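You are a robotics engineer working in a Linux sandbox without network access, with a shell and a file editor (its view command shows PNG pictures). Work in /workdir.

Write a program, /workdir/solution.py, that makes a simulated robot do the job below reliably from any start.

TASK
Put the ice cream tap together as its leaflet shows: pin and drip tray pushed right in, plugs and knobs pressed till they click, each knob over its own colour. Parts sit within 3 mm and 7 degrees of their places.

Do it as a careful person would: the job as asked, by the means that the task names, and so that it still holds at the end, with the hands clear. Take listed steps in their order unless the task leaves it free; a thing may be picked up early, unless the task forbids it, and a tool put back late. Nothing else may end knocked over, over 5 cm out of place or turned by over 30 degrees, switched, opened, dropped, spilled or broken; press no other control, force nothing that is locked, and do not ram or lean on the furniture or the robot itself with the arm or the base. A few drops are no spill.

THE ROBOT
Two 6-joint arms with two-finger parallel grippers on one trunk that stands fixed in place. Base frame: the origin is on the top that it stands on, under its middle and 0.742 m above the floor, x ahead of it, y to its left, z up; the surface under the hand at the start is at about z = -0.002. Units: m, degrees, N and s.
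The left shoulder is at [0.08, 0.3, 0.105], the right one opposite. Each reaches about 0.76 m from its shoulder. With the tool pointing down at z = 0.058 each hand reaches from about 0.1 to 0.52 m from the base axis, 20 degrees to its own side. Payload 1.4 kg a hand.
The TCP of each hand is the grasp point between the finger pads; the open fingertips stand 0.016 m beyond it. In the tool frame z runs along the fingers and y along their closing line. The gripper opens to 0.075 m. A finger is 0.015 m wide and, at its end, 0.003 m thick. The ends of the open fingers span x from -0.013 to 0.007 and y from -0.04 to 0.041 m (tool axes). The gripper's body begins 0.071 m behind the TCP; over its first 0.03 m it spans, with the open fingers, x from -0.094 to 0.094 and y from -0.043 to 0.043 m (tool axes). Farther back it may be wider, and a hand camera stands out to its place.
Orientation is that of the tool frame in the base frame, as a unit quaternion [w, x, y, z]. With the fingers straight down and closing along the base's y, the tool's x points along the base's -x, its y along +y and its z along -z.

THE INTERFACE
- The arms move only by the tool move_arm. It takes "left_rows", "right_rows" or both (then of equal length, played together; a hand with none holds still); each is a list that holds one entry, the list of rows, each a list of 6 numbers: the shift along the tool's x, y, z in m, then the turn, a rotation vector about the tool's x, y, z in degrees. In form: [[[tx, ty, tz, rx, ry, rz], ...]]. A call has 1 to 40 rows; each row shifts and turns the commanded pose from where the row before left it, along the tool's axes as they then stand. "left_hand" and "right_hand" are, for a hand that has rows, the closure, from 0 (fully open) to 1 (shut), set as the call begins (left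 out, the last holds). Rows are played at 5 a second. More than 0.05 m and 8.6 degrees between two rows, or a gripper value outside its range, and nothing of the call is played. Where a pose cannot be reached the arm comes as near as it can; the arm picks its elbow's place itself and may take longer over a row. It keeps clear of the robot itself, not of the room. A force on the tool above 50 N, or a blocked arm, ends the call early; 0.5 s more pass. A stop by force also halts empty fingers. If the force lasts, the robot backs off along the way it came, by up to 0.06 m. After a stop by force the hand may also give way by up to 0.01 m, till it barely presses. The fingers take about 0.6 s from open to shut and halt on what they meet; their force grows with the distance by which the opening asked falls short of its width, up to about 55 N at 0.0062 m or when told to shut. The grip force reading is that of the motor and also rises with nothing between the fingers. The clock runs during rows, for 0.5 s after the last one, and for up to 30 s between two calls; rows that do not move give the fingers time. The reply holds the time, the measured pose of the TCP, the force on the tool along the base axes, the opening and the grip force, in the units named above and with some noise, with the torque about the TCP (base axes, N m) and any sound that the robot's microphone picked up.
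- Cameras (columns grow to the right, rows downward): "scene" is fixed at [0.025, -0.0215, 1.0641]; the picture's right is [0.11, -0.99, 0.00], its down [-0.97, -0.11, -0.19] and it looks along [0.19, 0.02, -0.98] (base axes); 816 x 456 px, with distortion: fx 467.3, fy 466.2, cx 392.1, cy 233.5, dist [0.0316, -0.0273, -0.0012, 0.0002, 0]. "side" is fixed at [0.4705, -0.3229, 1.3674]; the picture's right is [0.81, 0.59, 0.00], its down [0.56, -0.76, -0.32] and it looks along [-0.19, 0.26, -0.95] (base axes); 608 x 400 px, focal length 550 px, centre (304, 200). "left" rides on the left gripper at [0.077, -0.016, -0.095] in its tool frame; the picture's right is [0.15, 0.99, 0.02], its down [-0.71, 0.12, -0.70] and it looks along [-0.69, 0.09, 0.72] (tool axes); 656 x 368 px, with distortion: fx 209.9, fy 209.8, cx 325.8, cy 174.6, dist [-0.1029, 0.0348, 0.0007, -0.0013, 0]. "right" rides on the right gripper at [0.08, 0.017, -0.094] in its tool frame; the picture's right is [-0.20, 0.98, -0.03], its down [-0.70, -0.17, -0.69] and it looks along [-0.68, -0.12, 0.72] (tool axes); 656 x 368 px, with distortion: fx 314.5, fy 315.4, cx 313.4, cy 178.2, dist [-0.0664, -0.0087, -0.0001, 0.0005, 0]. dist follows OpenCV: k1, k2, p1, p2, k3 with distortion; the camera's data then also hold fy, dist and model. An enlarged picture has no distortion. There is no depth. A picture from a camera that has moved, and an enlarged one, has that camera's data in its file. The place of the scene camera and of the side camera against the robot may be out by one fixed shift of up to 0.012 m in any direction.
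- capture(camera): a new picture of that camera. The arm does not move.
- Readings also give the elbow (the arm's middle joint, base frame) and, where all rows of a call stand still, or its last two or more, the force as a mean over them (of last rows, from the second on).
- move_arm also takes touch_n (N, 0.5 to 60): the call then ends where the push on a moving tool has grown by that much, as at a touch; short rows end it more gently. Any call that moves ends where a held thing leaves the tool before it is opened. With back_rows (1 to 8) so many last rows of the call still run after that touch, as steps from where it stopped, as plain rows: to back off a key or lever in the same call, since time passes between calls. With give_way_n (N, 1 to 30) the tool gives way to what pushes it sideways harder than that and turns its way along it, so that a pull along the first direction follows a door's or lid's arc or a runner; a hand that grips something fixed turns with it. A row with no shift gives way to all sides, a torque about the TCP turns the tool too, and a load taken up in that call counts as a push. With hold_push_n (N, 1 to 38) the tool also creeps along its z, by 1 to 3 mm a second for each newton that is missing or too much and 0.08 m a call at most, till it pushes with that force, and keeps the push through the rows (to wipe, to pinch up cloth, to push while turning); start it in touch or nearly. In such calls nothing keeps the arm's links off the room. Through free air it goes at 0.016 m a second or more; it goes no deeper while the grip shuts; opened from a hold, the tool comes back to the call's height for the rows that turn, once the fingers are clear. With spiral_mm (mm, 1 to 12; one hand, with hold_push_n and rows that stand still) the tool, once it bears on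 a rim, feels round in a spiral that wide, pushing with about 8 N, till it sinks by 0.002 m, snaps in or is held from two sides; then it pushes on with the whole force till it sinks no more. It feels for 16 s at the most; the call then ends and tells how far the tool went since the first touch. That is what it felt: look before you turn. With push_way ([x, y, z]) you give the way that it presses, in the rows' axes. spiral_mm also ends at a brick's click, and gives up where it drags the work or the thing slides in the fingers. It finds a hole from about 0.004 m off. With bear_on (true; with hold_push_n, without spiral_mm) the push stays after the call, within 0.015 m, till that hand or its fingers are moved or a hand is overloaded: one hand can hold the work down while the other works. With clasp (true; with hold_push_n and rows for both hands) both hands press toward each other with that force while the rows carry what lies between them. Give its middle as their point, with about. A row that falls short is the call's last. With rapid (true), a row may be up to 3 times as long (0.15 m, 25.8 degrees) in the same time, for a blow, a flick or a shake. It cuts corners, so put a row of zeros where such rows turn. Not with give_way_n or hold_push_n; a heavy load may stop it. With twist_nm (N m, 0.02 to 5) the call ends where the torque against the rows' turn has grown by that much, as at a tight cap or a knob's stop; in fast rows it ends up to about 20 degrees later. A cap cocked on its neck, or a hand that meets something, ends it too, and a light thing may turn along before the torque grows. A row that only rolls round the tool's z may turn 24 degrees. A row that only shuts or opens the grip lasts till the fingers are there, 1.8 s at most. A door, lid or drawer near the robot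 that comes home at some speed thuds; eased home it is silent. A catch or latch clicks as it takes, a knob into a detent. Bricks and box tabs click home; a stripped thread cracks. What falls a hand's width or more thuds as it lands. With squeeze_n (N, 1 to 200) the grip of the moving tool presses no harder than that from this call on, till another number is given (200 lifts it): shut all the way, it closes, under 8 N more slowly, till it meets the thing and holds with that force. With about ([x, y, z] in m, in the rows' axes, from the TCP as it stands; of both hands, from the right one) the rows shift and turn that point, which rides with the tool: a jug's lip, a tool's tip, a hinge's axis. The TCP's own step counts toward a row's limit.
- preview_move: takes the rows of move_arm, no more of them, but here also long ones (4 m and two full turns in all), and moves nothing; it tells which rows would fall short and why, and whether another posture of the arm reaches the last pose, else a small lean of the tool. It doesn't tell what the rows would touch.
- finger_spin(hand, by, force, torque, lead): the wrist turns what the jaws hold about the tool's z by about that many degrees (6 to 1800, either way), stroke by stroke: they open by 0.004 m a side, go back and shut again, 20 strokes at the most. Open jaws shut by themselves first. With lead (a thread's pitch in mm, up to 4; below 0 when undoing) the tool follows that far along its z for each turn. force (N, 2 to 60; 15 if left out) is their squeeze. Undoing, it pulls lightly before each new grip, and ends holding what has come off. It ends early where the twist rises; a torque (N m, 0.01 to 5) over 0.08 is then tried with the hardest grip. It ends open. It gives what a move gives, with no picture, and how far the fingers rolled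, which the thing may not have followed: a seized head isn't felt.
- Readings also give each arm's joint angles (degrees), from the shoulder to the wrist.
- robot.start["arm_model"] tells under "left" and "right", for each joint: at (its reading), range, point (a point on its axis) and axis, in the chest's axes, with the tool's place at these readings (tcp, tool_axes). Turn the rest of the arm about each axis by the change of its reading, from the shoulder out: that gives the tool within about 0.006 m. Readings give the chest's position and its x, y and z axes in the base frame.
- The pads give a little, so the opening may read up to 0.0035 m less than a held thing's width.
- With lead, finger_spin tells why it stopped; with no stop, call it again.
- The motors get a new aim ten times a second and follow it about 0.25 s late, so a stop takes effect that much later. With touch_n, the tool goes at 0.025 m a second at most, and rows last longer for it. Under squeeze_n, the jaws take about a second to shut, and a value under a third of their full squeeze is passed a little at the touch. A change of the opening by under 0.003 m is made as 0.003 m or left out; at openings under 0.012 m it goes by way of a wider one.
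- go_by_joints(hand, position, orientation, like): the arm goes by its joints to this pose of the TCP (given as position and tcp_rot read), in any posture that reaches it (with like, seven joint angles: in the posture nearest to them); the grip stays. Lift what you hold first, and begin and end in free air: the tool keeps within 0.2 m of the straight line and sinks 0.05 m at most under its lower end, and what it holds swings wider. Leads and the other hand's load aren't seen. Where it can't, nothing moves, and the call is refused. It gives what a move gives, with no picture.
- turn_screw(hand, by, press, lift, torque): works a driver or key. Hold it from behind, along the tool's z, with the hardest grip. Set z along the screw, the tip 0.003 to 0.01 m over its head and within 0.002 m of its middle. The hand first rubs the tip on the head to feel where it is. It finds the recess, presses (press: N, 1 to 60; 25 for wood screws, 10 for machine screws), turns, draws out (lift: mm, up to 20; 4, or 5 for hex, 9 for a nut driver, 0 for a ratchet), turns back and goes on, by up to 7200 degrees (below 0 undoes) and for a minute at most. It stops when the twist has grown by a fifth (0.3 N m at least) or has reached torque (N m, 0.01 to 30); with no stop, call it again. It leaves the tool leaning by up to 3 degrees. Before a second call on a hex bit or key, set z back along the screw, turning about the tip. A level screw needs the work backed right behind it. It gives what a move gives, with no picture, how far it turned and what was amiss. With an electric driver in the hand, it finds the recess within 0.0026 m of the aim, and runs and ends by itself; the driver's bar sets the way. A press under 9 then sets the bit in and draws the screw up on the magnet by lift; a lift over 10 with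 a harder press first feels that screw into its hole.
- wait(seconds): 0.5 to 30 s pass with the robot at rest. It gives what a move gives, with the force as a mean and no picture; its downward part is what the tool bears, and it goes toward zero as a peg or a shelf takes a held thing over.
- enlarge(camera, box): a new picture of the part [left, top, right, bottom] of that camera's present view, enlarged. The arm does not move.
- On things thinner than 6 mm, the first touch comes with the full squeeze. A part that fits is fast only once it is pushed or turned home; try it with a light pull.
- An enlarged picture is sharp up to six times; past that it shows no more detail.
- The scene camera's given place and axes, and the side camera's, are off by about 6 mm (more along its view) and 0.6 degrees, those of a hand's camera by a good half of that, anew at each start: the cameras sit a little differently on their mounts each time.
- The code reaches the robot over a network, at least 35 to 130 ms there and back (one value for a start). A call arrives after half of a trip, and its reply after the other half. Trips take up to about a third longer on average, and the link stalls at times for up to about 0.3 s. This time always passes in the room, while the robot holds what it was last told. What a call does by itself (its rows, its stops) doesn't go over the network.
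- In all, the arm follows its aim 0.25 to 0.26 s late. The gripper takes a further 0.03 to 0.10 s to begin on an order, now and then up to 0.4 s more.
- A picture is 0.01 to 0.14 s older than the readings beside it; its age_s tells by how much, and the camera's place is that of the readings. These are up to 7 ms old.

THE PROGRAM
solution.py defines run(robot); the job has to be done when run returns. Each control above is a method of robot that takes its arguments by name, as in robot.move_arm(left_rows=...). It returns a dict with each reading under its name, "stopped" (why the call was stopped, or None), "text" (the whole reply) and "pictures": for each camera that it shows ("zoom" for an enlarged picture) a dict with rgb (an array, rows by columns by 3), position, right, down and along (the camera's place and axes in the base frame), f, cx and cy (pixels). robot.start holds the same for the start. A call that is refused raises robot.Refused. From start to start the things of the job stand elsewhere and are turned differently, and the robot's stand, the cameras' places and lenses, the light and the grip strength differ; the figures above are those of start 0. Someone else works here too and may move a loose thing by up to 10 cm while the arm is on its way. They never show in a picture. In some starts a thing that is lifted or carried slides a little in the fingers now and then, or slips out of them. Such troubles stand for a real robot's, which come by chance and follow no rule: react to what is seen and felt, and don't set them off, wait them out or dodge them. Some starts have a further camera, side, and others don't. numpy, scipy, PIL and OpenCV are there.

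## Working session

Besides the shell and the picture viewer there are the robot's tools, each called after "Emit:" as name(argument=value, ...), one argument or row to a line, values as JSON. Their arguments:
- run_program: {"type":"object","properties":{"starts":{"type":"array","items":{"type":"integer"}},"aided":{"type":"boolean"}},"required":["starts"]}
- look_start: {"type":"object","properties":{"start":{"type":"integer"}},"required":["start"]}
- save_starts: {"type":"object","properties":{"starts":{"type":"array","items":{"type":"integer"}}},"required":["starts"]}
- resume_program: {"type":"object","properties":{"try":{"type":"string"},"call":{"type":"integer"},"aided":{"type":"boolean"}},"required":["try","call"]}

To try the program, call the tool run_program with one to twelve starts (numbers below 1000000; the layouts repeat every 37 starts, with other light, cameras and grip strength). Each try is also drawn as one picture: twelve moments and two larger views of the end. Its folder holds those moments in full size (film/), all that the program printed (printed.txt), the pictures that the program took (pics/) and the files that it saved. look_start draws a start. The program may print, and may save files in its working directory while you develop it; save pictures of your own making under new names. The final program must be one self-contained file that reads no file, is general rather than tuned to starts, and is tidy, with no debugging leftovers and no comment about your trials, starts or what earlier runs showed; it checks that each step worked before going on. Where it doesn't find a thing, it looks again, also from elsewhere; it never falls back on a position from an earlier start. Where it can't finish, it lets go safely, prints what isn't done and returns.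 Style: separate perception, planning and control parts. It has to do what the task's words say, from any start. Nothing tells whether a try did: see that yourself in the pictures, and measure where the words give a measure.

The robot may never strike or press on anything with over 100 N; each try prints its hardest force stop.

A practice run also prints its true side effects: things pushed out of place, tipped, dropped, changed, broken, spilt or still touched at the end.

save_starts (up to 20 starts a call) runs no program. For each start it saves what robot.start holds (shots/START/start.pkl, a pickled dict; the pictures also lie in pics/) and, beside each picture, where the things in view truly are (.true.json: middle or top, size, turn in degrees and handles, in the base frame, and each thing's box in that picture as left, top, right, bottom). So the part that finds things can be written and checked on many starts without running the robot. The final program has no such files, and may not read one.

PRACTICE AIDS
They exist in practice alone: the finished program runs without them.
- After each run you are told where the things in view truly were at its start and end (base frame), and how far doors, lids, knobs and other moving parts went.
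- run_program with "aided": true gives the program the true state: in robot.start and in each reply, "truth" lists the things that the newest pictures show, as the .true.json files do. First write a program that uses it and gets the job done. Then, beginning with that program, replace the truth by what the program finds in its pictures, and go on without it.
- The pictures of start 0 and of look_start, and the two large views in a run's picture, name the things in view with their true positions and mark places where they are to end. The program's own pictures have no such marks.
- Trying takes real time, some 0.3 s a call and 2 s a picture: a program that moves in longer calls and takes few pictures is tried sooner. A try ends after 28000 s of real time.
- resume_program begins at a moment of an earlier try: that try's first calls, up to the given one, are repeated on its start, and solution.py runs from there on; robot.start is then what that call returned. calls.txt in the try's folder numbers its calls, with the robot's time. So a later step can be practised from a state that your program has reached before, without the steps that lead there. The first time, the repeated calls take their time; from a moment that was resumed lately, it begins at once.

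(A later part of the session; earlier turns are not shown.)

```bash
cd /workdir && cat src/j_job.py
```

```text
from i_control import *

# ======================================================================================
# Control: both arms at the job
# ======================================================================================

# Postures of the left arm that sweep the table, but for the first joint, and that joint's angles.
SWEEPS = (((-20, 14, 84, 20, 90), (12, -15, -42, -69)), ((8, -14, 84, -20, -90), (-50, -25, 0, 25, 50)))
SETBACKS, SETBACKS_IN_A_ROW = 20, 4


def box_around(points, margin):
    return np.concatenate([point + corners([-margin] * 3, [margin] * 3) for point in np.reshape(points, (-1, 3))])


def has_slipped(planned, in_hand):
    return (slip_between(planned, in_hand) > [6 * MM, 8 * DEG]).any()


class Job:
    def __init__(self, robot):
        self.world = World(robot.start)
        self.drivers = {arm: Driver(robot, self.world, arm) for arm in self.world.arms}
        self.steps, self.surveys, self.failures, self.attempt = [], 0, 0, None

    # Getting about

    def space_for(self, arm, postures=()):
        """The space around an arm, with the other arm in it. Arms that are already close may stay so."""
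        other = self.world.other(arm)
        space = Space(self.world).beside(other, [other.q, *postures], load_of(other, self.world.scale))
        space.closeness = max(0.01 - space.from_other_arm(arm, arm.q[None], load_of(arm, self.world.scale))[0], 0.0)
        return space

    def travel(self, arm, goal, width=None, ahead=(), make_way=True):
        """Takes an arm to a posture. The other arm makes way for that and for the postures ahead."""
        driver, load = self.drivers[arm], load_of(arm, self.world.scale)
        for swing in (None, 0, 40 * DEG)[:3 if make_way else 1]:
            if swing is None or self.park(self.world.other(arm), swing) or self.park(arm):
                space = self.space_for(arm)
                route = space.route(arm, arm.q, goal, arm.width if width is None else width, load)
                if route and space.from_other_arm(arm, np.vstack(route), load).min() > 0.002 \
                        and space.from_other_arm(arm, np.vstack([goal, *ahead]), load).min() > 0.012:
                    break
        else:
            return False
        up, across, down = route
        if len(up):
            driver.follow(up + driver.band.mean(0))
        driver.renew_aim()
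        driver.follow(across + driver.band.mean(0), width)
        lack = np.abs(across[-1] - arm.q).max()
        driver.aim_known &= lack < 2.2 * DEG
        if lack > 6 * DEG:
            driver.aim = arm.read
            raise Setback('the %s arm did not get where it was sent' % arm.hand)
        driver.renew_aim()
        if len(down):
            driver.follow(down + driver.lag)
        log('travel', arm.hand, [len(leg) for leg in route], (goal / DEG).round(), 'lack', ((goal - arm.q) / DEG).round(1))  # DEV
        return True

    def park(self, arm, swing=0.0):
        """Takes an arm to its place of rest, swung outward by so much."""
        goal = (PARK + swing * np.eye(6)[0]) * arm.mirror
        return norm(arm.q - goal) < 3 * DEG or self.travel(arm, goal, make_way=False)

    def park_both(self):
        for arm in self.world.arms + self.world.arms[:1]:
            self.park(arm)

    def reach(self, arm, tools, width=None):
        """Takes an arm to the first of some tool poses, with room for the others."""
        postures = arm.joints_for(np.array(tools))[0]
        self.attempt = arm, postures[0]
        if not self.travel(arm, postures[0], width, postures[1:]):
            raise Setback('no free way for the %s arm' % arm.hand)
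        return postures

    def face(self, arm, points, dislike, without=None, postures=None):
        """Takes an arm's camera to where it sees these points, clear of the other arm's postures.
        Gives the line of sight, or None."""
        world = self.world
        space = Space(world) if postures is None else self.space_for(arm, postures)
        space.closeness = 0.0
        blockers = world.blockers(without) + (world.overview.blockers[1:] if world.overview else [])
        if postures is not None:
            other = world.other(arm)
            blockers += hand_nodes(Node(other.tool_at([other.q, *postures][-1]), shapes=PALM + WRIST), other.width)
        for posture in plan_looks(space, arm, points, blockers, dislike):
            if self.travel(arm, posture, make_way=postures is None):
                return unit(points.mean(0) - (arm.tool @ arm.mount())[:3, 3])
        return None

    # Looking the bench over

    def survey(self):
        """Finds the tap, the loose parts and what else stands about. Each time it looks from new places."""
        world, views = self.world, []
        turn = (0, 9, -9, 5, -5)[self.surveys % 5]
        for arm in world.arms:
            for rest, firsts in SWEEPS:
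                for first in firsts:
                    if self.travel(arm, np.array([first + turn, *rest]) * DEG * arm.mirror, WIDE_OPEN):
                        views.append(self.drivers[arm].look())
            self.park(arm)
        if not self.surveys:
            world.learn_cameras(views)
        self.surveys += 1
        first_time = world.overview is None
        if (first_time or len(world.track_tap(views, 6 * MM, SURE)) < 3) and not world.find_tap(views):
            raise Setback('the tap is not in sight')
        close = [view for arm in world.arms for view in self.circle_tap(arm, 3 if first_time else 1)]
        if first_time:
            world.find_tap(close, moved=False)
        if len(set(world.track_tap(views * first_time + close, 6 * MM, SURE))) < 2 * first_time:
            raise Setback('the tap is not seen by both hands')
        log('cal', world.calibration.state[:5], *[(arm.errors / Arm.SPREAD).round(1) for arm in world.arms])  # DEV
        if not world.flavours and not world.read_labels(views + close):
            raise Setback('the labels cannot be read')
        dump('survey', (world, views + close))  # DEV
        self.steps = self.steps or leaflet_steps(world.flavours)
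        self.check_seats([seat for seat in self.unlocked_seats() if seat.part])
        former = world.take_stock(views + close)
        log('stock', [(part.kind.name[:5], round(part.support, 2)) for part in world.parts])  # DEV
        self.clear_doubts(former)
        self.check_seats([seat for seat in self.unlocked_seats() if not (first_time or seat.part) and world.missing(seat.kind)])
        show_map(world)  # DEV

    def circle_tap(self, arm, count):
        """Views of what is behind the tap, of its front, and of its top."""
        top = [(x, y, TOP + 2) for x in (-10, 50) for y in (-75, 75)]
        behind = [(x, y, 25) for x in (85, 115) for y in (-100, -35, 35, 100)] + [(20, y, 25) for y in (-125, 125)]
        front = [(FRONT - 3, y, TOP - 25) for y in ROWS]
        sights, views = [], []
        for points, dip in ((behind + top, 70), (front + top, 35), (top, 50))[:count]:
            sight = self.face(arm, self.world.on_tap(points), unlike(sights, dip * DEG))
            if sight is not None:
                sights.append(sight)
                views.append(self.drivers[arm].look())
        self.park(arm)
        return views

    def inspect(self, kind, place, expected=None):
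        """Looks closely, from two sides, for a part at a place."""
        world, sights, views = self.world, [], []
        points = apply(expected.frame, kind.cover * world.scale * MM) if expected else box_around(place + 0.02 * EZ, 0.015)
        for arm in sorted(world.arms, key=lambda arm: norm(arm.kinematics.base - place)):
            while len(views) < 2:
                sight = self.face(arm, points, unlike(sights, 48 * DEG), expected)
                if sight is None:
                    break
                sights.append(sight)
                views.append(self.drivers[arm].look(points, 0.022 if expected else min(kind.radius, 100) * MM))
        return world.recognise(kind, views, place, 0.02, expected) if views else None

    def clear_doubts(self, former):
        """Inspects the parts that the wide views leave unsure. For those still missing, it inspects where
        they were before, and where the wide views show something like them."""
        world = self.world
        for part in [part for kind in STOCK for part in world.loose(kind) if part.support < 0.5]:
            seen = self.inspect(part.kind, part.middle(world.scale), part)
            world.parts = [other for other in world.parts if other is not part] + [seen] * bool(seen)
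            world.draw_map()
        for kind in [kind for kind in STOCK if world.missing(kind)]:
            taken = world.explained(8 * MM)
            before = [part.middle(world.scale) * [1, 1, 0] + EZ * world.table for part in former if part.kind is kind]
            before = [place for place in before if not taken[cell_of(place)]]
            leads = [place for place in world.overview.leads(kind, taken)
                     if min(norm(place - arm.kinematics.base) for arm in world.arms) < 0.65]
            near = before[0] if before else world.calibration.tap[:3, 3]
            for place in before + sorted(leads[:8], key=lambda place: norm(place - near))[:4]:
                seen = self.inspect(kind, place) if world.missing(kind) else None
                if seen and not world.explained(0)[cell_of(seen.middle(world.scale))]:
                    world.parts.append(seen)
                    world.draw_map()

    # Taking parts up and putting them down

    def pick(self, transfer):
        """Takes a part off the table. Gives False where it lies otherwise than the plan had it."""
        world, part, arm = self.world, transfer.part, transfer.arm
        driver, kind, planned = self.drivers[arm], part.kind, part.frame @ transfer.grasp
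        points, width = apply(part.frame, kind.cover * world.scale * MM), transfer.width + 2 * transfer.margin
        peek = plan_peek(Space(world), arm, backed_off(planned, HOVER), points, width)
        self.reach(arm, [peek, backed_off(planned, HOVER), planned], width)
        seen = world.recognise(kind, [driver.look(points, 0.02)], part.middle(world.scale), 0.015, part)
        if seen is None:
            raise Setback('the %s is not where it was' % kind.name)
        part.frame = seen.frame
        tool = min(part.frame @ kind.turns @ transfer.grasp, key=lambda option: norm(option - planned))
        if norm((tool - planned)[:3, 3]) > 8 * MM or norm(twist_between(planned, tool)[3:]) > 14 * DEG \
                or arm.joints_for(tool)[1] < 0:
            return False
        driver.glide(backed_off(tool, HOVER), 0.06)
        driver.settle(backed_off(tool, HOVER), 3 * MM)
        way = unit((tool - backed_off(tool, HOVER))[:3, 3])
        if driver.feed(backed_off(tool, HOVER), way, HOVER * np.array([0.3, 0.6, 0.85, 1])) < HOVER - 5 * MM:
            raise Setback('the fingers meet something over the %s' % kind.name)
        miss = driver.settle(tool, 1.3 * MM, tries=3)
        driver.grip(0.0)
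        log('picked', kind.name, 'miss %.1f width %.1f' % (miss / MM, arm.width / MM))  # DEV
        if not -5 * MM < arm.width - transfer.width < 3.5 * MM:
            driver.grip(max(width, arm.width + 8 * MM))
            raise Setback('the fingers missed the %s' % kind.name)
        in_hand = inverse(arm.tool) @ part.frame
        grip = inverse(part.frame) @ tool @ PINCH
        part.in_hand, arm.held = squared(shift(-EY * (in_hand @ grip)[1, 3]) @ in_hand), part
        driver.glide(backed_off(tool, HOVER), 0.025)
        self.check_grip(arm)
        if not self.watch_hand(arm):
            raise Setback('the %s is not seen in the fingers' % kind.name)
        return True

    def watch_hand(self, arm):
        return self.world.watch_held([self.drivers[arm].look(arm.held.skin(self.world.scale), 0.02)], 0.3)

    def has_lost(self, arm):
        return arm.width < min(arm.held.kind.width / 4, 3) * MM

    def check_grip(self, arm):
        if self.has_lost(arm):
            raise Setback('the %s has slipped out of the fingers' % arm.held.kind.name)

    def let_go(self, arm, margin):
        driver, part = self.drivers[arm], arm.held
        driver.relax()
        part.in_hand, arm.held = None, None
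        driver.grip(arm.width + (2 * margin + 1.5) * MM)
        driver.glide(backed_off(arm.tool, 0.02), 0.008)

    def put_down(self, arm, frames):
        """Puts the held part on the table, in whichever of these poses is easiest."""
        world, driver, part = self.world, self.drivers[arm], arm.held
        for _ in range(3):
            planned, tool = part.in_hand, plan_put_down(world, arm, np.array(frames))
            if tool is None:
                raise Setback('the %s cannot be put down as it is held' % part.kind.name)
            self.reach(arm, [backed_off(tool, HOVER), tool])
            self.check_grip(arm)
            self.watch_hand(arm)
            if not has_slipped(planned, part.in_hand):
                tool = tool @ planned @ inverse(part.in_hand)
                break
        above = shift(8 * MM * EZ) @ tool
        driver.glide(above, 0.012)
        driver.settle(above, 1.5 * MM)
        driver.feed(above, -EZ, np.array([3, 6, 8, 9]) * MM, 6)
        self.let_go(arm, 10)

    # Seating

    def post_witness(self, arm, postures, points, part):
        """Brings the other arm's camera to where it sees these points from another side. Gives the arms
        that can look."""
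        other = self.world.other(arm)
        own_sight = unit(points.mean(0) - (arm.tool_at(postures[-1]) @ arm.mount())[:3, 3])
        return [arm] + [other] * (self.face(other, points, unlike([own_sight], 30 * DEG), part, postures) is not None)

    def views_of(self, lookers, points):
        """Views of some points and of the nearest part of the tap's top; the calibration learns from them."""
        middle = apply(inverse(self.world.calibration.tap), points.mean(0)) / MM
        points = np.vstack([points, self.world.on_tap(np.clip(middle, (HINGE_X, -70, TOP), (PLUG_X, 70, TOP)))])
        views = [self.drivers[arm].look(points, 0.04) for arm in lookers]
        self.world.calibration.loosen_tap(0.15 * MM)
        stand = [Node(self.world.calibration.tap, shapes=STAND, scale=self.world.scale, traced=middle[2] < TOP / 2)]
        if not self.world.track_tap(views, 4 * MM, 0.38, stand) and len(views) != 1:
            raise Setback('the tap is not where it was')
        return views

    def insert(self, arm, seat):
        """Takes the held part into its seat as far as the fingers can, and lets go."""
        world, driver, part = self.world, self.drivers[arm], arm.held
        size, planned = world.scale * MM, plan_seating(world, arm, seat)
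        if planned is None:
            raise Setback('the %s cannot be seated as it is held' % part.kind.name)
        part.in_hand = planned

        def tool_at(short):
            lift = seat.lift * MM + 6 * MM * (short >= seat.entry + 8 and not seat.way[2])
            return shift(EZ * lift) @ world.seat_frame(seat, short) @ inverse(part.in_hand)

        def shown():
            return np.vstack([part.skin(world.scale), mouth])

        def observe(slack):
            self.check_grip(arm)
            seen = world.watch_held(self.views_of(lookers, shown()), slack)
            log('offset', np.array(world.offset(seat, part)) / [1, 1, DEG])  # DEV
            return seen

        def go_to(short, tolerance):
            if has_slipped(planned, part.in_hand):
                raise Slipped('the %s keeps slipping in the fingers' % part.kind.name)
            driver.glide(tool_at(short), 0.007)
            miss = driver.settle(tool_at(short), tolerance, apply(part.in_hand, seat.lead * size), world.way(seat))
            log('settled %.1f' % (miss / MM))  # DEV

        def line_up(short):
            if world.offset(seat, part)[0] > seat.entry + 8 and not seat.way[2]:
                go_to(max(world.offset(seat, part)[0], seat.entry + 12), 2 * MM)
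                go_to(seat.entry + 8, 3 * MM)
            for _ in range(4):
                go_to(short, 0.8 * MM)
                if not observe(0.3):
                    raise Setback('the %s is not seen in the fingers' % part.kind.name)
                if world.offset(seat, part)[1] < max(1.5, 1.7 * seat.lift):
                    return

        def back_out():
            depth = seat.entry + 8 - world.offset(seat, part)[0]
            driver.glide(shift(-world.way(seat) * max(depth, 1) * size) @ arm.tool, 0.006, False)

        def leave():
            part.seat, seat.part, seat.clicked = seat, part, driver.clicks > 0
            self.let_go(arm, 6)

        postures = self.reach(arm, [tool_at(short) for short in (seat.entry + STANDOFF, seat.release, seat.entry)])
        mouth = apply(world.seat_frame(seat, seat.entry + 2), seat.lead * size)
        near = part.kind.cover[np.linalg.norm(part.kind.cover - seat.lead, axis=1) < 45]
        points = np.vstack([apply(world.seat_frame(seat, seat.entry + 3), near * size), [mouth] * 5])
        lookers = self.post_witness(arm, postures, points, part)
        if not observe(1):
            raise Setback('the %s is not seen in the fingers' % part.kind.name)
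        start = seat.entry + 4
        length = start - seat.release + 0.5
        marks = [mark for mark in (2, 4, 6, 8.5, 11.5, 15, *range(19, 200, 5)) if mark < length - 1] + [length] * 2
        sideways, bias = seat.sideways @ world.calibration.tap[:3, :3].T, np.zeros(2)
        try:
            for _ in range(5):
                line_up(start)
                driver.clicks = 0
                driver.feed(shift(bias @ sideways) @ tool_at(start), world.way(seat), np.array(marks) * size, sideways=sideways)
                driver.relax()
                observe(0.3)
                short, beside, turned = world.offset(seat, part)
                if short < seat.caught and beside < 4.5 + seat.lift and turned < 12 * DEG:
                    break
                miss = apply(part.frame, seat.lead * size) - apply(world.seat_frame(seat), seat.lead * size)
                bias = bias / 2 - np.clip(sideways @ miss / 2, -MM, MM)
                back_out()
                observe(0.6)
            else:
                raise Setback('the %s does not go in' % part.kind.name)
        except Setback:
            with contextlib.suppress(Setback):
                back_out()
            if world.offset(seat, part)[0] < seat.entry - 2:
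                leave()
            raise
        leave()
        self.judge(seat, self.views_of(lookers, shown()))

    def deliver(self, arm, seat):
        for _ in range(2):
            with contextlib.suppress(Slipped):
                self.insert(arm, seat)
            if not arm.held:
                return
        self.insert(arm, seat)

    def judge(self, seat, views):
        """Notes whether the part in a seat is home. Tells whether it was seen."""
        seen = self.world.watch_seated(seat, views)
        if seen:
            short, beside, turned = self.world.offset(seat, seat.part)
            near = short < (2.5 if seat.clicked or seat.done else 1.5) and beside < 4 + seat.lift and turned < 7 * DEG
            seat.done = near and (seat.clicked or not seat.clicks)
        return seen

    def check_seats(self, seats):
        """Looks which of these seats hold a part, and whether it is home."""
        world, lookers, sights = self.world, [], []
        covers = [apply(world.seat_frame(seat), seat.kind.cover * world.scale * MM) for seat in seats]
        for arm in world.arms if seats else []:
            sight = self.face(arm, np.vstack(covers), unlike(sights, 40 * DEG), postures=[] if lookers else None)
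            if sight is not None:
                lookers, sights = lookers + [arm], sights + [sight]
        for seat, cover in zip(seats, covers):
            views = self.views_of(lookers, cover)
            done = seat.done  # DEV
            world.parts = [part for part in world.parts if part is not seat.part]
            seat.part = seat.part or Part(seat.kind, world.seat_frame(seat, min(seat.entry, 60)))
            if self.judge(seat, views):
                seat.part.seat = seat
                world.parts.append(seat.part)
            else:
                seat.part, seat.done = None, False
            log('checked', seat.kind.name, done, seat.done, bool(seat.part))  # DEV

    def push_home(self, seat):
        """Pushes a part with shut fingers till it is home, and has clicked where it should."""
        world, part = self.world, seat.part
        size, way = world.scale * MM, world.way(seat)

        def tail():
            return apply(part.frame, seat.tail * size)

        planned, short = tail(), max(world.offset(seat, part)[0], 0)
        arm, touch, width = plan_push(world, part, planned, way, short * size)
        if arm is None:
            raise Setback('there is no room to push the %s' % part.kind.name)
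        driver = self.drivers[arm]
        postures = self.reach(arm, [shift(way * ahead) @ touch for ahead in (-0.015, short * size + 0.035, -0.015)], width)
        lookers = self.post_witness(arm, postures, box_around(planned + way * (short * size + 0.005), 0.008), part)
        for force in (30, 38, 42, 0) if seat.clicks else (12, 25, 40, 0) if way[2] else (6, 9, 9, 0):
            if not self.judge(seat, self.views_of(lookers, part.skin(world.scale))):
                raise Setback('the %s is not seen in its seat' % part.kind.name)
            short = world.offset(seat, part)[0]
            if seat.done:
                return
            if not force:
                raise Setback('the %s does not go home' % part.kind.name)
            start = shift(tail() - planned - way * 0.005) @ touch
            driver.glide(start, 0.006)
            driver.settle(start, 1.0 * MM, way=way)
            free, driver.clicks = arm.force, 0
            driver.feed(start, way, np.arange(3, short + 12, 3) * MM, 4)
            for push in np.linspace(0, force, math.ceil(force / 6) + 1)[1:]:
                if driver.clicks:
                    break
                reached = (arm.tool - start)[:3, 3] @ way
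                driver.bear(arm.joints_for(shift(way * reached) @ start)[0] + driver.band.mean(0), way * push)
                log('  press', push, arm.force - free, ((arm.tool - start)[:3, 3] / MM).round(1), (twist_between(start, arm.tool)[3:] / DEG).round(1))  # DEV
            seat.clicked |= driver.clicks > 0 or (force > 40 and short < 1.2)
            driver.relax()
            driver.glide(shift(-way * 0.016) @ arm.tool, 0.009)

    def fill(self, seats):
        """Fills one of these seats, the one farthest from where its parts lie."""
        world = self.world
        lying = [part.frame[:3, 3] for seat in seats for part in world.loose(seat.kind)]
        seats = sorted(seats, key=lambda seat: -sum(norm(world.on_tap(seat.place) - place) for place in lying))
        seats = [seat for seat in seats if world.loose(seat.kind)]
        if not seats:
            raise Setback('a part is not in sight')
        seats = [seat for seat in seats if seat.kind is seats[0].kind]
        for attempt in range(7):
            transfers = plan_transfers(world, seats, 2.5 + 0.5 * attempt)
            if not transfers:
                break
            transfer = min(transfers, key=lambda option: seats.index(option.seat))
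            log('transfer', transfer.part.kind.name, transfer.seat.place, transfer.arm.hand, round(transfer.cost, 1), 'lean', round(math.atan2(-transfer.grasp[2, 0], -transfer.grasp[2, 2]) / DEG), transfer.stopover and (len(transfer.stopover), transfer.stopover[0][:3, 3], transfer.width, transfer.margin))  # DEV
            if not self.pick(transfer):
                continue
            if transfer.stopover is None:
                return self.deliver(transfer.arm, transfer.seat)
            self.put_down(transfer.arm, transfer.stopover)
        raise Setback('the %s cannot be brought to its seat' % seats[0].kind.name)

    # The whole job

    def begin(self):
        for arm, driver in self.drivers.items():
            raised = pose(tool_axes(0, 15 * DEG), arm.read[:3, 3] + [-0.085, 0, 0.07])
            driver.send([blend(arm.read, raised, share) for share in (0.2, 0.5, 0.8, 1)])
            driver.follow([PARK * arm.mirror])

    def clear_hands(self):
        """Puts down what the hands still hold, and parks them."""
        world = self.world
        for arm, driver in self.drivers.items():
            driver.relax()
            if arm.held and self.has_lost(arm):
                world.drop(arm)
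            if arm.held:
                self.put_down(arm, [frame for frame, _ in stopovers(world, Space(world), arm.held.kind)])
        self.park_both()

    def unlocked_seats(self):
        """The seats of the step in hand, and those of the levers while no pin holds them."""
        for before, step in zip([[]] + self.steps, self.steps):
            if not all(seat.done for seat in step):
                return [seat for seat in before * (step[0].kind is PIN) + step if not (seat.clicks and seat.done)]
        return []

    def assemble(self):
        for step in self.steps:
            while not all(seat.done for seat in step):
                checkpoint(self)  # DEV
                count, waiting = sum(seat.done for seat in step), [seat for seat in step if seat.part and not seat.done]
                if waiting:
                    self.push_home(waiting[0])
                else:
                    self.fill([seat for seat in step if not seat.part])
                if step[0].kind is LEVER and all(seat.done for seat in step):
                    self.check_seats(step)
                    if not all(seat.done for seat in step):
                        raise Setback('a lever has shifted')
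                if sum(seat.done for seat in step) > count:
                    self.failures, self.world.mishaps = 0, []

    def note_setback(self, setback):
        log('SETBACK', setback)  # DEV
        print('Setback:', setback)
        self.world.mishaps += [self.attempt] * bool(self.attempt)
        self.failures, self.attempt = self.failures + 1, None

    def finish(self):
        """Leaves the hands empty and clear, and tells what is not done."""
        for _ in range(4):
            try:
                self.clear_hands()
                break
            except Setback as setback:
                self.note_setback(setback)
        for arm, driver in self.drivers.items():
            with contextlib.suppress(Setback):
                if arm.held:
                    height = arm.held.skin(self.world.scale)[:, 2].min() - self.world.table
                    driver.feed(arm.tool, -EZ, np.arange(0, max(height, 0) + 5 * MM, 4 * MM), 6)
                    self.let_go(arm, 10)
                    self.park(arm)
        undone = [seat.kind.name for step in self.steps for seat in step if not seat.done] if self.steps else ['all steps']
        log('FINISH', undone)  # DEV
        print('Not done: ' + ', '.join(undone) if undone else 'The tap is put together.')

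    def work(self):
        for count in range(SETBACKS):
            try:
                if count or self.surveys:
                    self.clear_hands()
                else:
                    self.begin()
                self.survey()
                self.assemble()
                break
            except Setback as setback:
                self.note_setback(setback)
            if self.failures >= SETBACKS_IN_A_ROW:
                break
        self.finish()


def run(robot):
    Job(robot).work()
```

```bash
cd /workdir && cat dev/t_tray.py; cat dev/t_held2.py; ls runs/023_start56/dbg | tail -60 | tr '\n' ' '; echo; ls runs/023_start18/dbg | tail -70 | tr '\n' ' '; cat dev/harness.py
```

```text
import sys, glob; sys.path.insert(0,'/workdir/dev')
from sol import *
import sol
for p in sorted(glob.glob('/workdir/runs/02[01]_*/dbg/*_watch_seated.pkl')):
    n = int(os.path.basename(p)[:4])
    if n < 500: continue
    try: world, (seat, views), kw = undump(p)
    except Exception as e: print(p, e); continue
    if seat.kind is not TRAY: continue
    part = seat.part
    way, short = world.way(seat), world.offset(seat, seat.part)[0]
    home = min(world.seat_frame(seat) @ part.kind.turns, key=lambda frame: norm(frame - part.frame))
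    blockers = world.blockers(part)
    out = []
    for frame, sp in [(home, [1.5*.35]*3+[3*.35]*3), (home, [1.5,1.5,.3,.3,.3,1.5])] + [(shift(way * a * world.scale * MM) @ part.frame, sp) for sp in ([1.5]*3+[3]*3,) for a in sorted(np.arange(short, -8, -5), key=abs)[:14]]:
        spread = np.column_stack([np.diag(np.array(sp) * [MM,MM,MM,DEG,DEG,DEG]), np.r_[way @ frame[:3, :3] * 0.01, 0, 0, 0]])
        node = Node(frame, spread, part.kind.shapes, world.scale); node.shaded = True
        fit(views, [node] + blockers, 4 * MM)
        f = inverse(world.calibration.tap) @ node.frame
        o = world.offset(seat, Part(TRAY, node.frame))
        out.append((node.support, node.evidence, node.points, (f[:3,3]/MM/world.scale - seat.place).round(1), round(o[2]/DEG,1)))
    print(p[14:], len(views), round(short))
    for o in out[:2] + sorted(out[2:], key=lambda o: -o[0])[:1]: print('    %.2f %4.0f %d' % o[:3], *o[3:])
import sys,glob
sys.path.insert(0,'/workdir/dev')
from sol import *
import sol
cv2.setNumThreads(1)
for p in sorted(glob.glob('runs/02[01]_start*/dbg/*_watch_held.pkl'))[int(sys.argv[1])::2]:
    w,a,k=undump(p)
    views,slack=a; arm=views[0].arm; part=arm.held
    best=w.fit_held(views,part.in_hand,slack,(3+4*slack)*MM)
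    if best.support>0.6: continue
    others=[w.fit_held(views,part.in_hand,1,10*MM)]+[w.fit_held(views,part.in_hand,1,3*MM,s) for s in w.likely_slips(views)]
    def d(n):
        t=twist_between(inverse(PINCH), inverse(PINCH) @ inverse(arm.tool_at(views[0].q)) @ n.frame @ inverse(part.in_hand)); return norm(t[:3])/MM,norm(t[3:])/DEG
    far=[n for n in others if d(n)[0]>4 or d(n)[1]>7]; near=max([best]+[n for n in others if n not in far],key=lambda n:n.evidence)
    f=max(far,key=lambda n:n.evidence) if far else None
    print(p[5:-15].ljust(22),part.kind.name[:5],len(views),'first %.2f %d %.0f near %.2f %.0f'%(best.support,best.points,best.evidence,near.support,near.evidence),f and 'far %.2f %d %.0f (%.0f mm %.0f deg)'%(f.support,f.points,f.evidence,*d(f)),'WIN'*bool(f and f.evidence>near.evidence-3),'OLD'*bool(f and max(n.support for n in far)>best.support+0.07 and max(n.support for n in far)>=max(n.support for n in others)),flush=True)
1279_watch_held.pkl 1282_held.jpg 1282_watch_held.pkl 1289_held.jpg 1289_watch_held.pkl 1301_held.jpg 1301_watch_held.pkl 1305_held.jpg 1305_watch_held.pkl 1309_held.jpg 1309_watch_held.pkl 1319_held.jpg 1319_watch_held.pkl 1323_held.jpg 1323_watch_held.pkl 1331_held.jpg 1331_watch_held.pkl 1391_ck.pkl 1391_map.png 1391_survey.pkl 1394_rec.jpg 1394_recognise.pkl 1404_held.jpg 1404_watch_held.pkl 1410_held.jpg 1410_watch_held.pkl 1417_held.jpg 1417_watch_held.pkl 1429_held.jpg 1429_watch_held.pkl 1432_held.jpg 1432_watch_held.pkl 1436_held.jpg 1436_watch_held.pkl 1448_held.jpg 1448_watch_held.pkl 1451_held.jpg 1451_watch_held.pkl 1461_held.jpg 1461_watch_held.pkl 1473_held.jpg 1473_watch_held.pkl 1477_held.jpg 1477_watch_held.pkl 1480_held.jpg 1480_watch_held.pkl 1493_held.jpg 1493_watch_held.pkl 1496_held.jpg 1496_watch_held.pkl 1499_held.jpg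 1499_watch_held.pkl 1510_held.jpg 1510_watch_held.pkl 1514_held.jpg 1514_watch_held.pkl 1522_held.jpg 1522_watch_held.pkl calls.txt log.txt 
0833_held.jpg 0833_watch_held.pkl 0840_ck.pkl 0840_seated.jpg 0840_watch_seated.pkl 0846_seated.jpg 0846_watch_seated.pkl 0863_ck.pkl 0863_seated.jpg 0863_watch_seated.pkl 0866_rec.jpg 0866_recognise.pkl 0875_held.jpg 0875_watch_held.pkl 0879_held.jpg 0879_watch_held.pkl 0895_rec.jpg 0895_recognise.pkl 0904_held.jpg 0904_watch_held.pkl 0912_held.jpg 0912_watch_held.pkl 0917_held.jpg 0917_watch_held.pkl 0928_held.jpg 0928_watch_held.pkl 0935_ck.pkl 0935_seated.jpg 0935_watch_seated.pkl 0941_seated.jpg 0941_watch_seated.pkl 0957_ck.pkl 0957_seated.jpg 0957_watch_seated.pkl 0962_rec.jpg 0962_recognise.pkl 0974_held.jpg 0974_watch_held.pkl 0980_held.jpg 0980_watch_held.pkl 0987_held.jpg 0987_watch_held.pkl 0995_held.jpg 0995_watch_held.pkl 1003_held.jpg 1003_watch_held.pkl 1010_held.jpg 1010_watch_held.pkl 1070_ck.pkl 1070_map.png 1070_survey.pkl 1073_rec.jpg 1073_recognise.pkl 1085_held.jpg 1085_watch_held.pkl 1091_held.jpg 1091_watch_held.pkl 1102_held.jpg 1102_watch_held.pkl 1111_held.jpg 1111_watch_held.pkl 1118_ck.pkl 1118_seated.jpg 1118_watch_seated.pkl 1125_seated.jpg 1125_watch_seated.pkl 1152_seated.jpg 1152_watch_seated.pkl calls.txt log.txt 
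# ---- DEV harness ----
import pickle, os, sys, time, traceback, types, gzip
np.set_printoptions(precision=3, suppress=True, linewidth=220)
H = types.SimpleNamespace(n=0, t=0.0, f=None, t0=time.time(), pics=0, opts=__OPTS__, seats=0)


def log(*a):
    if H.f: print(f'[{H.n} {H.t:.0f}s]', *a, file=H.f, flush=True)
    else: print(*a)


class _P(pickle.Pickler):
    def persistent_id(self, o):
        if isinstance(o, Kind): return ('kind', o.name)
        if isinstance(o, Wrapped): return ('robot', 0)
        if isinstance(o, type) and globals().get(o.__name__) is o and o.__module__ == World.__module__: return ('cls', o.__name__)
        return None
    def reducer_override(self, o):
        if isinstance(o, np.ndarray) and o.dtype == np.float32 and o.ndim == 3 and o.shape[2] == 3 and o.size > 50000:
            return np.asarray, (o.astype(np.float16), 'float32')
        return NotImplemented


class _U(pickle.Unpickler):
    def persistent_load(self, k):
        return {x.name: x for x in STOCK}[k[1]] if k[0] == 'kind' else None if k[0] == 'robot' else globals()[k[1]]


def dump(tag, o):
    if H.f:
        with open(f'dbg/{H.n:04d}_{tag}.pkl', 'wb') as f: _P(f).dump(o)


def undump(path):
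    return _U(open(path, 'rb')).load()


def slim(world):
    w = copy.copy(world)
    if w.overview: w.overview = types.SimpleNamespace(blockers=w.overview.blockers)
    return w


def checkpoint(job):
    o = job.world.overview
    job.world.overview = slim(job.world).overview
    job.at = H.t
    dump('ck', job)
    job.world.overview = o
    log('CHECKPOINT real %.0f cpu %.0f pics %d' % (time.time() - H.t0, time.process_time(), H.pics))
    if H.seats >= H.opts.get('stop', 999) or H.t > H.opts.get('tmax', 2600): raise SystemExit
    H.seats += 1


def show(tag, views, nodes):
    if not H.f and not H.opts.get('show'): return
    out = []
    for view in views:
        im = np.ascontiguousarray(np.clip(view.rgb[..., ::-1], 0, 255).astype(np.uint8))
        for node in nodes:
            if node.traced:
                t = Trace(view, node, nodes, 1.2 * MM)
                if len(t.points): t.measure(0.4 * MM)
                for p, f in zip(t.pixels, t.fit): cv2.circle(im, tuple(int(x) for x in p * 16), 22, (0, 255, 0) if f > .25 else (0, 0, 255), -1, cv2.LINE_AA, 4)
        out.append(cv2.resize(im, None, fx=480 / im.shape[0], fy=480 / im.shape[0], interpolation=cv2.INTER_AREA)[:480])
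    cv2.imwrite(f'dbg/{H.n:04d}_{tag}.jpg' if H.f else H.opts['show'], np.hstack(out))


def show_map(world):
    h = world.heights()
    im = cv2.applyColorMap(np.clip(h / .28 * 255, 0, 255).astype(np.uint8), cv2.COLORMAP_TURBO)
    im[h < .002] = 225; im[(h < .002) & world.covered] = 170
    cv2.imwrite(f'dbg/{H.n:04d}_map.png' if H.f else 'tmp/m.png', im[60:368, 72:580][::-1, ::-1])


class Wrapped:
    def __init__(self, robot):
        self.robot, self.start, self.Refused = robot, robot.start, robot.Refused
        self.calls = open('dbg/calls.txt', 'w')

    def __getattr__(self, name):
        def call(**k):
            r = getattr(self.robot, name)(**k)
            H.n += 1; H.t = r.get('t', H.t); H.pics += name in ('enlarge', 'capture')
            print(H.n, name, r['text'].replace('\n', ' | '), file=self.calls, flush=True)
            extra = {a: b for a, b in r.items() if not a.startswith(('left_', 'right_', 'chest', 'left joints', 'right joints')) and a not in ('t', 'text', 'pictures') and b}
            if extra: log('!!', name, extra)
            return r
        return call


def _spied(name):
    plain = getattr(World, name)
    def spy(self, *a, **k):
        if H.opts.get('spy', 1): dump(name, (slim(self), a, k))
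        return plain(self, *a, **k)
    setattr(World, name, spy)


for _name in ('recognise', 'watch_held', 'watch_seated'): _spied(_name)
_run = run


def run(robot):
    cv2.setNumThreads(1)
    os.makedirs('dbg', exist_ok=True)
    H.f, H.t0, robot = open('dbg/log.txt', 'w'), time.time(), Wrapped(robot)
    try:
        if H.opts.get('resume') and robot.start['t'] > 1:
            paths = ['/workdir/runs/%03d_start%d/dbg/%04d_ck.pkl' % tuple(map(int, p.split(':'))) for p in H.opts['resume'].split(',')]
            job, path = min(((undump(p), p) for p in paths), key=lambda jp: sum(norm(a.read[:3, 3] - robot.start[a.hand + '_position']) for a in jp[0].world.arms) if 'left_position' in robot.start else abs(getattr(jp[0], 'at', 0) - robot.start['t']))
            H.n = 0 + int(os.path.basename(path)[:4])
            log('resumed', path, robot.start['t'], list(robot.start))
            for d in job.drivers.values(): d.robot = robot
            job.robot = robot
            for old, new in zip(sum(job.steps, []), sum(leaflet_steps(job.world.flavours), [])):
                old.__dict__.update({k: v for k, v in new.__dict__.items() if k not in old.__dict__ or k not in ('part', 'done', 'clicked')})
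            if 'left_position' in robot.start: job.world.note(robot.start)
            try:
                job.assemble(); job.finish()
            except Setback as e:
                job.note_setback(e)
                if H.opts.get('go', 1): job.work()
        else:
            _run(robot)
    except SystemExit:
        pass
    except Exception:
        log(traceback.format_exc()); print(traceback.format_exc().strip().split("\n")[-1])
    log('END real %.0f cpu %.0f pics %d' % (time.time() - H.t0, time.process_time(), H.pics))
```

```bash
cd /workdir && cat src/i_control.py; cat dev/lg.sh dev/sum.sh
```

```text
from h_planning import *

# ======================================================================================
# Control: one arm
# ======================================================================================


class Setback(Exception):
    """A step did not work out; the bench has to be looked over before going on."""


class Slipped(Setback):
    """The held part lies so differently in the fingers that the way to its seat has to be planned afresh."""


class Driver:
    """Moves one arm. The arm trails the pose that it is told (its aim), so small moves are made by
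    shifting the aim by what the readings still lack."""

    STIFFNESS = np.array([80.0, 80, 80, 10, 10, 10])
    SWIRL = np.vstack([(0.3, 0), (0.65, 0), ring(np.arange(19) * math.pi / 9)[:, :2], (0.5, 0), (0, 0)])
    BAND = np.array([[-0.3, -0.7, -0.4, -0.6, -0.3, -0.3], [0.3, 0.4, 0.6, 0.2, 0.3, 0.3]]) * DEG

    def __init__(self, robot, world, arm):
        self.robot, self.world, self.arm = robot, world, arm
        self.aim, self.aim_known, self.clicks, self.band = arm.read, True, 0, self.BAND.copy()

    @property
    def aimed(self):
        return self.arm.kinematics.solve(self.aim)[0]

    @property
    def lag(self):
        return self.aimed - self.arm.q

    @property
    def strain(self):
        """How far the aim lies beyond the tool, apart from what the joints' friction explains."""
        return (self.aim - self.arm.kinematics.forward(self.arm.q + np.clip(self.lag, *self.band)))[:3, 3]

    def send(self, poses, width=None):
        """Plays these poses as rows, and one more that stands still."""
        hand, poses = self.arm.hand, list(poses) + [poses[-1]]
        for first in range(0, len(poses), 40):
            batch = poses[first:first + 40]
            rows = [(twist_between(a, b) / [1, 1, 1, DEG, DEG, DEG]).tolist() for a, b in zip([self.aim] + batch, batch)]
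            options = {hand + '_rows': [rows]}
            if width is not None and first == 0:
                options[hand + '_hand'] = float(np.clip(1 - width / WIDE_OPEN, 0, 1))
            self.aim = batch[-1]
            self.call(self.robot.move_arm, **options)

    def call(self, control, **options):
        try:
            reply = control(**options)
            self.world.note(reply)
            self.clicks += any(sound in str(reply.get('heard')) for sound in ('click', 'snap'))
            self.aim_known &= not any('out of reach' in key for key in reply)
            trouble = reply['stopped']
        except self.robot.Refused as refusal:
            trouble = str(refusal)
        if trouble:
            self.aim, self.aim_known = self.arm.read, False
            raise Setback('the %s arm was stopped: %s' % (self.arm.hand, trouble))

    def renew_aim(self):
        """After a stop, or rows that fell short, the aim is only roughly known. In free air, this sets it afresh."""
        if not self.aim_known:
            x, y, z, w = Rotation.from_matrix(self.aim[:3, :3]).as_quat().tolist()
            with contextlib.suppress(Setback):
                self.call(self.robot.go_by_joints, hand=self.arm.hand, position=self.aim[:3, 3].tolist(),
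                          orientation=[w, x, y, z], like=self.arm.angles)
                self.aim_known, self.band = True, self.BAND.copy()
            log('renewed', self.aim_known, (self.lag / DEG).round(2))  # DEV

    def follow(self, postures, width=None):
        """Goes through these postures, slowly at both ends."""
        kinematics = self.arm.kinematics
        postures = np.clip(postures, kinematics.low + 0.3 * DEG, kinematics.high - 0.3 * DEG)
        poses = kinematics.forward(joint_path(np.vstack([self.aimed, postures]), 0.5 * DEG))
        steps = np.array([twist_between(a, b) for a, b in zip(poses, poses[1:])])
        rows = np.cumsum(np.maximum(np.linalg.norm(steps[:, :3], axis=1) / 0.042,
                                    np.linalg.norm(steps[:, 3:], axis=1) / (7.3 * DEG)))
        marks = [0.25]
        while marks[-1] < rows[-1]:
            marks.append(marks[-1] + min(1.0, 0.25 + 0.3 * min(marks[-1], rows[-1] - marks[-1])))
        self.send(poses[np.searchsorted(rows, marks, 'right')], width)

    def grip(self, width):
        self.send([self.aim] * 4, width)

    def nudge(self, tool, free=True):
        """Shifts the aim by what the joints lack to this pose of the tool. A joint stays put within a band
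        of lags, so the lag skips most of that band where the joint is to turn back. Moves in `free` air
        tell where the band's edges lie."""
        arm, start, lag = self.arm, self.arm.q, self.lag
        goal, room = arm.joints_for(tool)
        if room < -1.5 * DEG:
            raise Setback('the %s arm cannot reach there' % arm.hand)
        low, high = self.band.mean(0) + np.outer([-1, 1], np.maximum(np.ptp(self.band, axis=0) / 2 - 0.18 * DEG, 0))
        self.follow([goal + np.select([goal > start + 0.06 * DEG, goal < start - 0.06 * DEG],
                                      [np.maximum(lag, high), np.minimum(lag, low)], lag)])
        for side, moved in enumerate((arm.q < start - 0.25 * DEG, arm.q > start + 0.25 * DEG)):
            change = 0.3 * np.clip(self.lag - self.band[side], -DEG, DEG) * (moved & free)
            self.band[side] += change
            self.band[1 - side] += 0.3 * change
        if free and norm(self.strain) > 6 * MM: log('strain %.1f' % (norm(self.strain) / MM), arm.force)  # DEV
        if free and norm(self.strain) > 15 * MM:
            self.relax()
            self.aim_known = False
            raise Setback('the %s hand meets something' % arm.hand)

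    def settle(self, tool, tolerance, point=PINCH[:3, 3], way=np.zeros(3), tries=4):
        """Nudges till a point that rides with the tool is where this pose has it. A miss along `way`
        counts little. Tells the miss."""
        for left in range(tries, -1, -1):
            miss = apply(self.arm.tool, point) - apply(tool, point)
            miss = norm(miss - 0.75 * way * (miss @ way))
            if miss < tolerance or not left:
                return miss
            self.nudge(tool)

    def glide(self, tool, step, free=True):
        """Goes straight to a pose, and corrects the way at each step."""
        start = self.arm.tool
        count = math.ceil(norm(tool[:3, 3] - start[:3, 3]) / step)
        for k in range(count):
            self.nudge(blend(start, tool, (k + 1) / count), free)

    def feed(self, tool, way, marks, most=10.0, sideways=None):
        """Goes on along a line through a pose, from mark to mark. Where the tool sticks, it feels about along
        the two directions `sideways`, if given. Where going on takes a push of more than `most`, or the tool
        stays far behind, it stops. Tells how far the tool got."""
        force, strain, reached, sway = self.arm.force, self.strain, 0.0, 0.0
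        for before, mark in zip([0.0] + list(marks), marks):
            if mark < min(reached, marks[-1]):
                continue
            was, goal = reached, min(mark, reached + max(1.5 * (mark - before), 3 * MM))
            for _ in range(2):
                self.nudge(shift(way * goal) @ tool, False)
                stuck = (self.arm.tool - tool)[:3, 3] @ way < min(goal - 2 * MM, was + 1.3 * MM)
                if not stuck or (self.strain - strain) @ way > 2.5 * MM:
                    break
            sway = min(max(sway + 3 * MM, 5 * MM), 11 * MM) * stuck
            if stuck and sideways is not None:
                self.send([shift(sway * offset @ sideways) @ self.aim for offset in self.SWIRL])
            reached = (self.arm.tool - tool)[:3, 3] @ way
            push, behind = (force - self.arm.force) @ way, (self.strain - strain) @ way
            log('  feed %.1f reached %.1f push %.1f behind %.1f' % (mark / MM, reached / MM, push / 1, behind / MM), 'STIR' * bool(stuck and sideways is not None), (twist_between(shift(way * reached) @ tool, self.arm.tool) / [MM, MM, MM, DEG, DEG, DEG]).round(1))  # DEV
            if push > most or behind > 15 * MM:
                break
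        return reached

    def bear(self, posture, force):
        """Aims beyond a posture by as much as makes the fingertips push with that force."""
        wrench = np.append(force, np.cross(0.016 * self.arm.read[:3, 2], force))
        self.follow([posture + self.arm.kinematics.jacobian(self.arm.q).T @ wrench / self.STIFFNESS])

    def relax(self):
        """Takes the aim back to where the arm is, so that the hand presses on nothing."""
        self.follow([self.arm.q + self.band.mean(0)])

    def look(self, points=None, margin=0.0):
        """A picture of these points and a margin round them, or of the wide field ahead of the fingers."""
        lens = self.arm.lens
        size, centre = np.array(np.shape(lens['rgb'])[1::-1]), np.array([lens['cx'], lens['cy']])
        if points is None:
            half = min(size[0] / 2, 1.1 * lens['f']) * size / size[0]
            middle = centre - [0, 0.33 * lens['f']]
        else:
            local = apply(inverse(self.arm.tool @ self.arm.mount()), points)
            local = np.vstack([local + side * margin * (EX + EY) for side in (-1, 1)])
            flat = np.clip(local[:, :2] / np.maximum(local[:, 2:], 0.02), -1.2, 1.2)
            square = (flat ** 2).sum(1, keepdims=True)
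            pixels = np.clip(centre + lens['f'] * flat * (1 + square * (lens['dist'][0] + square * lens['dist'][1])), 0, size)
            half, middle = np.maximum(np.ptp(pixels, axis=0) / 2, 56), (pixels.min(0) + pixels.max(0)) / 2
        middle = np.clip(middle, half, size - half)
        picture = self.robot.enlarge(camera=self.arm.hand, box=[int(v) for v in (*(middle - half), *(middle + half))])
        return HandView(self.arm, picture['pictures']['zoom'], self.world.other(self.arm))
#!/bin/bash
# lg.sh run start [from] [to]
awk -v a=${3:-0} -v b=${4:-99999} '{n=substr($1,2)+0; if(substr($1,1,1)!="[" || (n>=a && n<=b)) print}' /workdir/runs/$(printf %03d $1)_start$2/dbg/log.txt | grep -v "${SKIP:-  feed\|  tap \|travel\|CHECKP\|\] cal}" | sed 's/  */ /g; s/\[ /[/g; s/array//g; s/np.float64//g' | cut -c1-${W:-170}
#!/bin/bash
# sum.sh run : one line per start
for d in /workdir/runs/$(printf %03d $1)_start*; do echo "== ${d##*_}: $(grep -c 'picked' $d/dbg/log.txt) picks, $(grep -c "heard" $d/dbg/log.txt) sounds"; grep "SETBACK\|FINISH\|END\|Error\|thud" $d/dbg/log.txt | cut -c1-170; done
```

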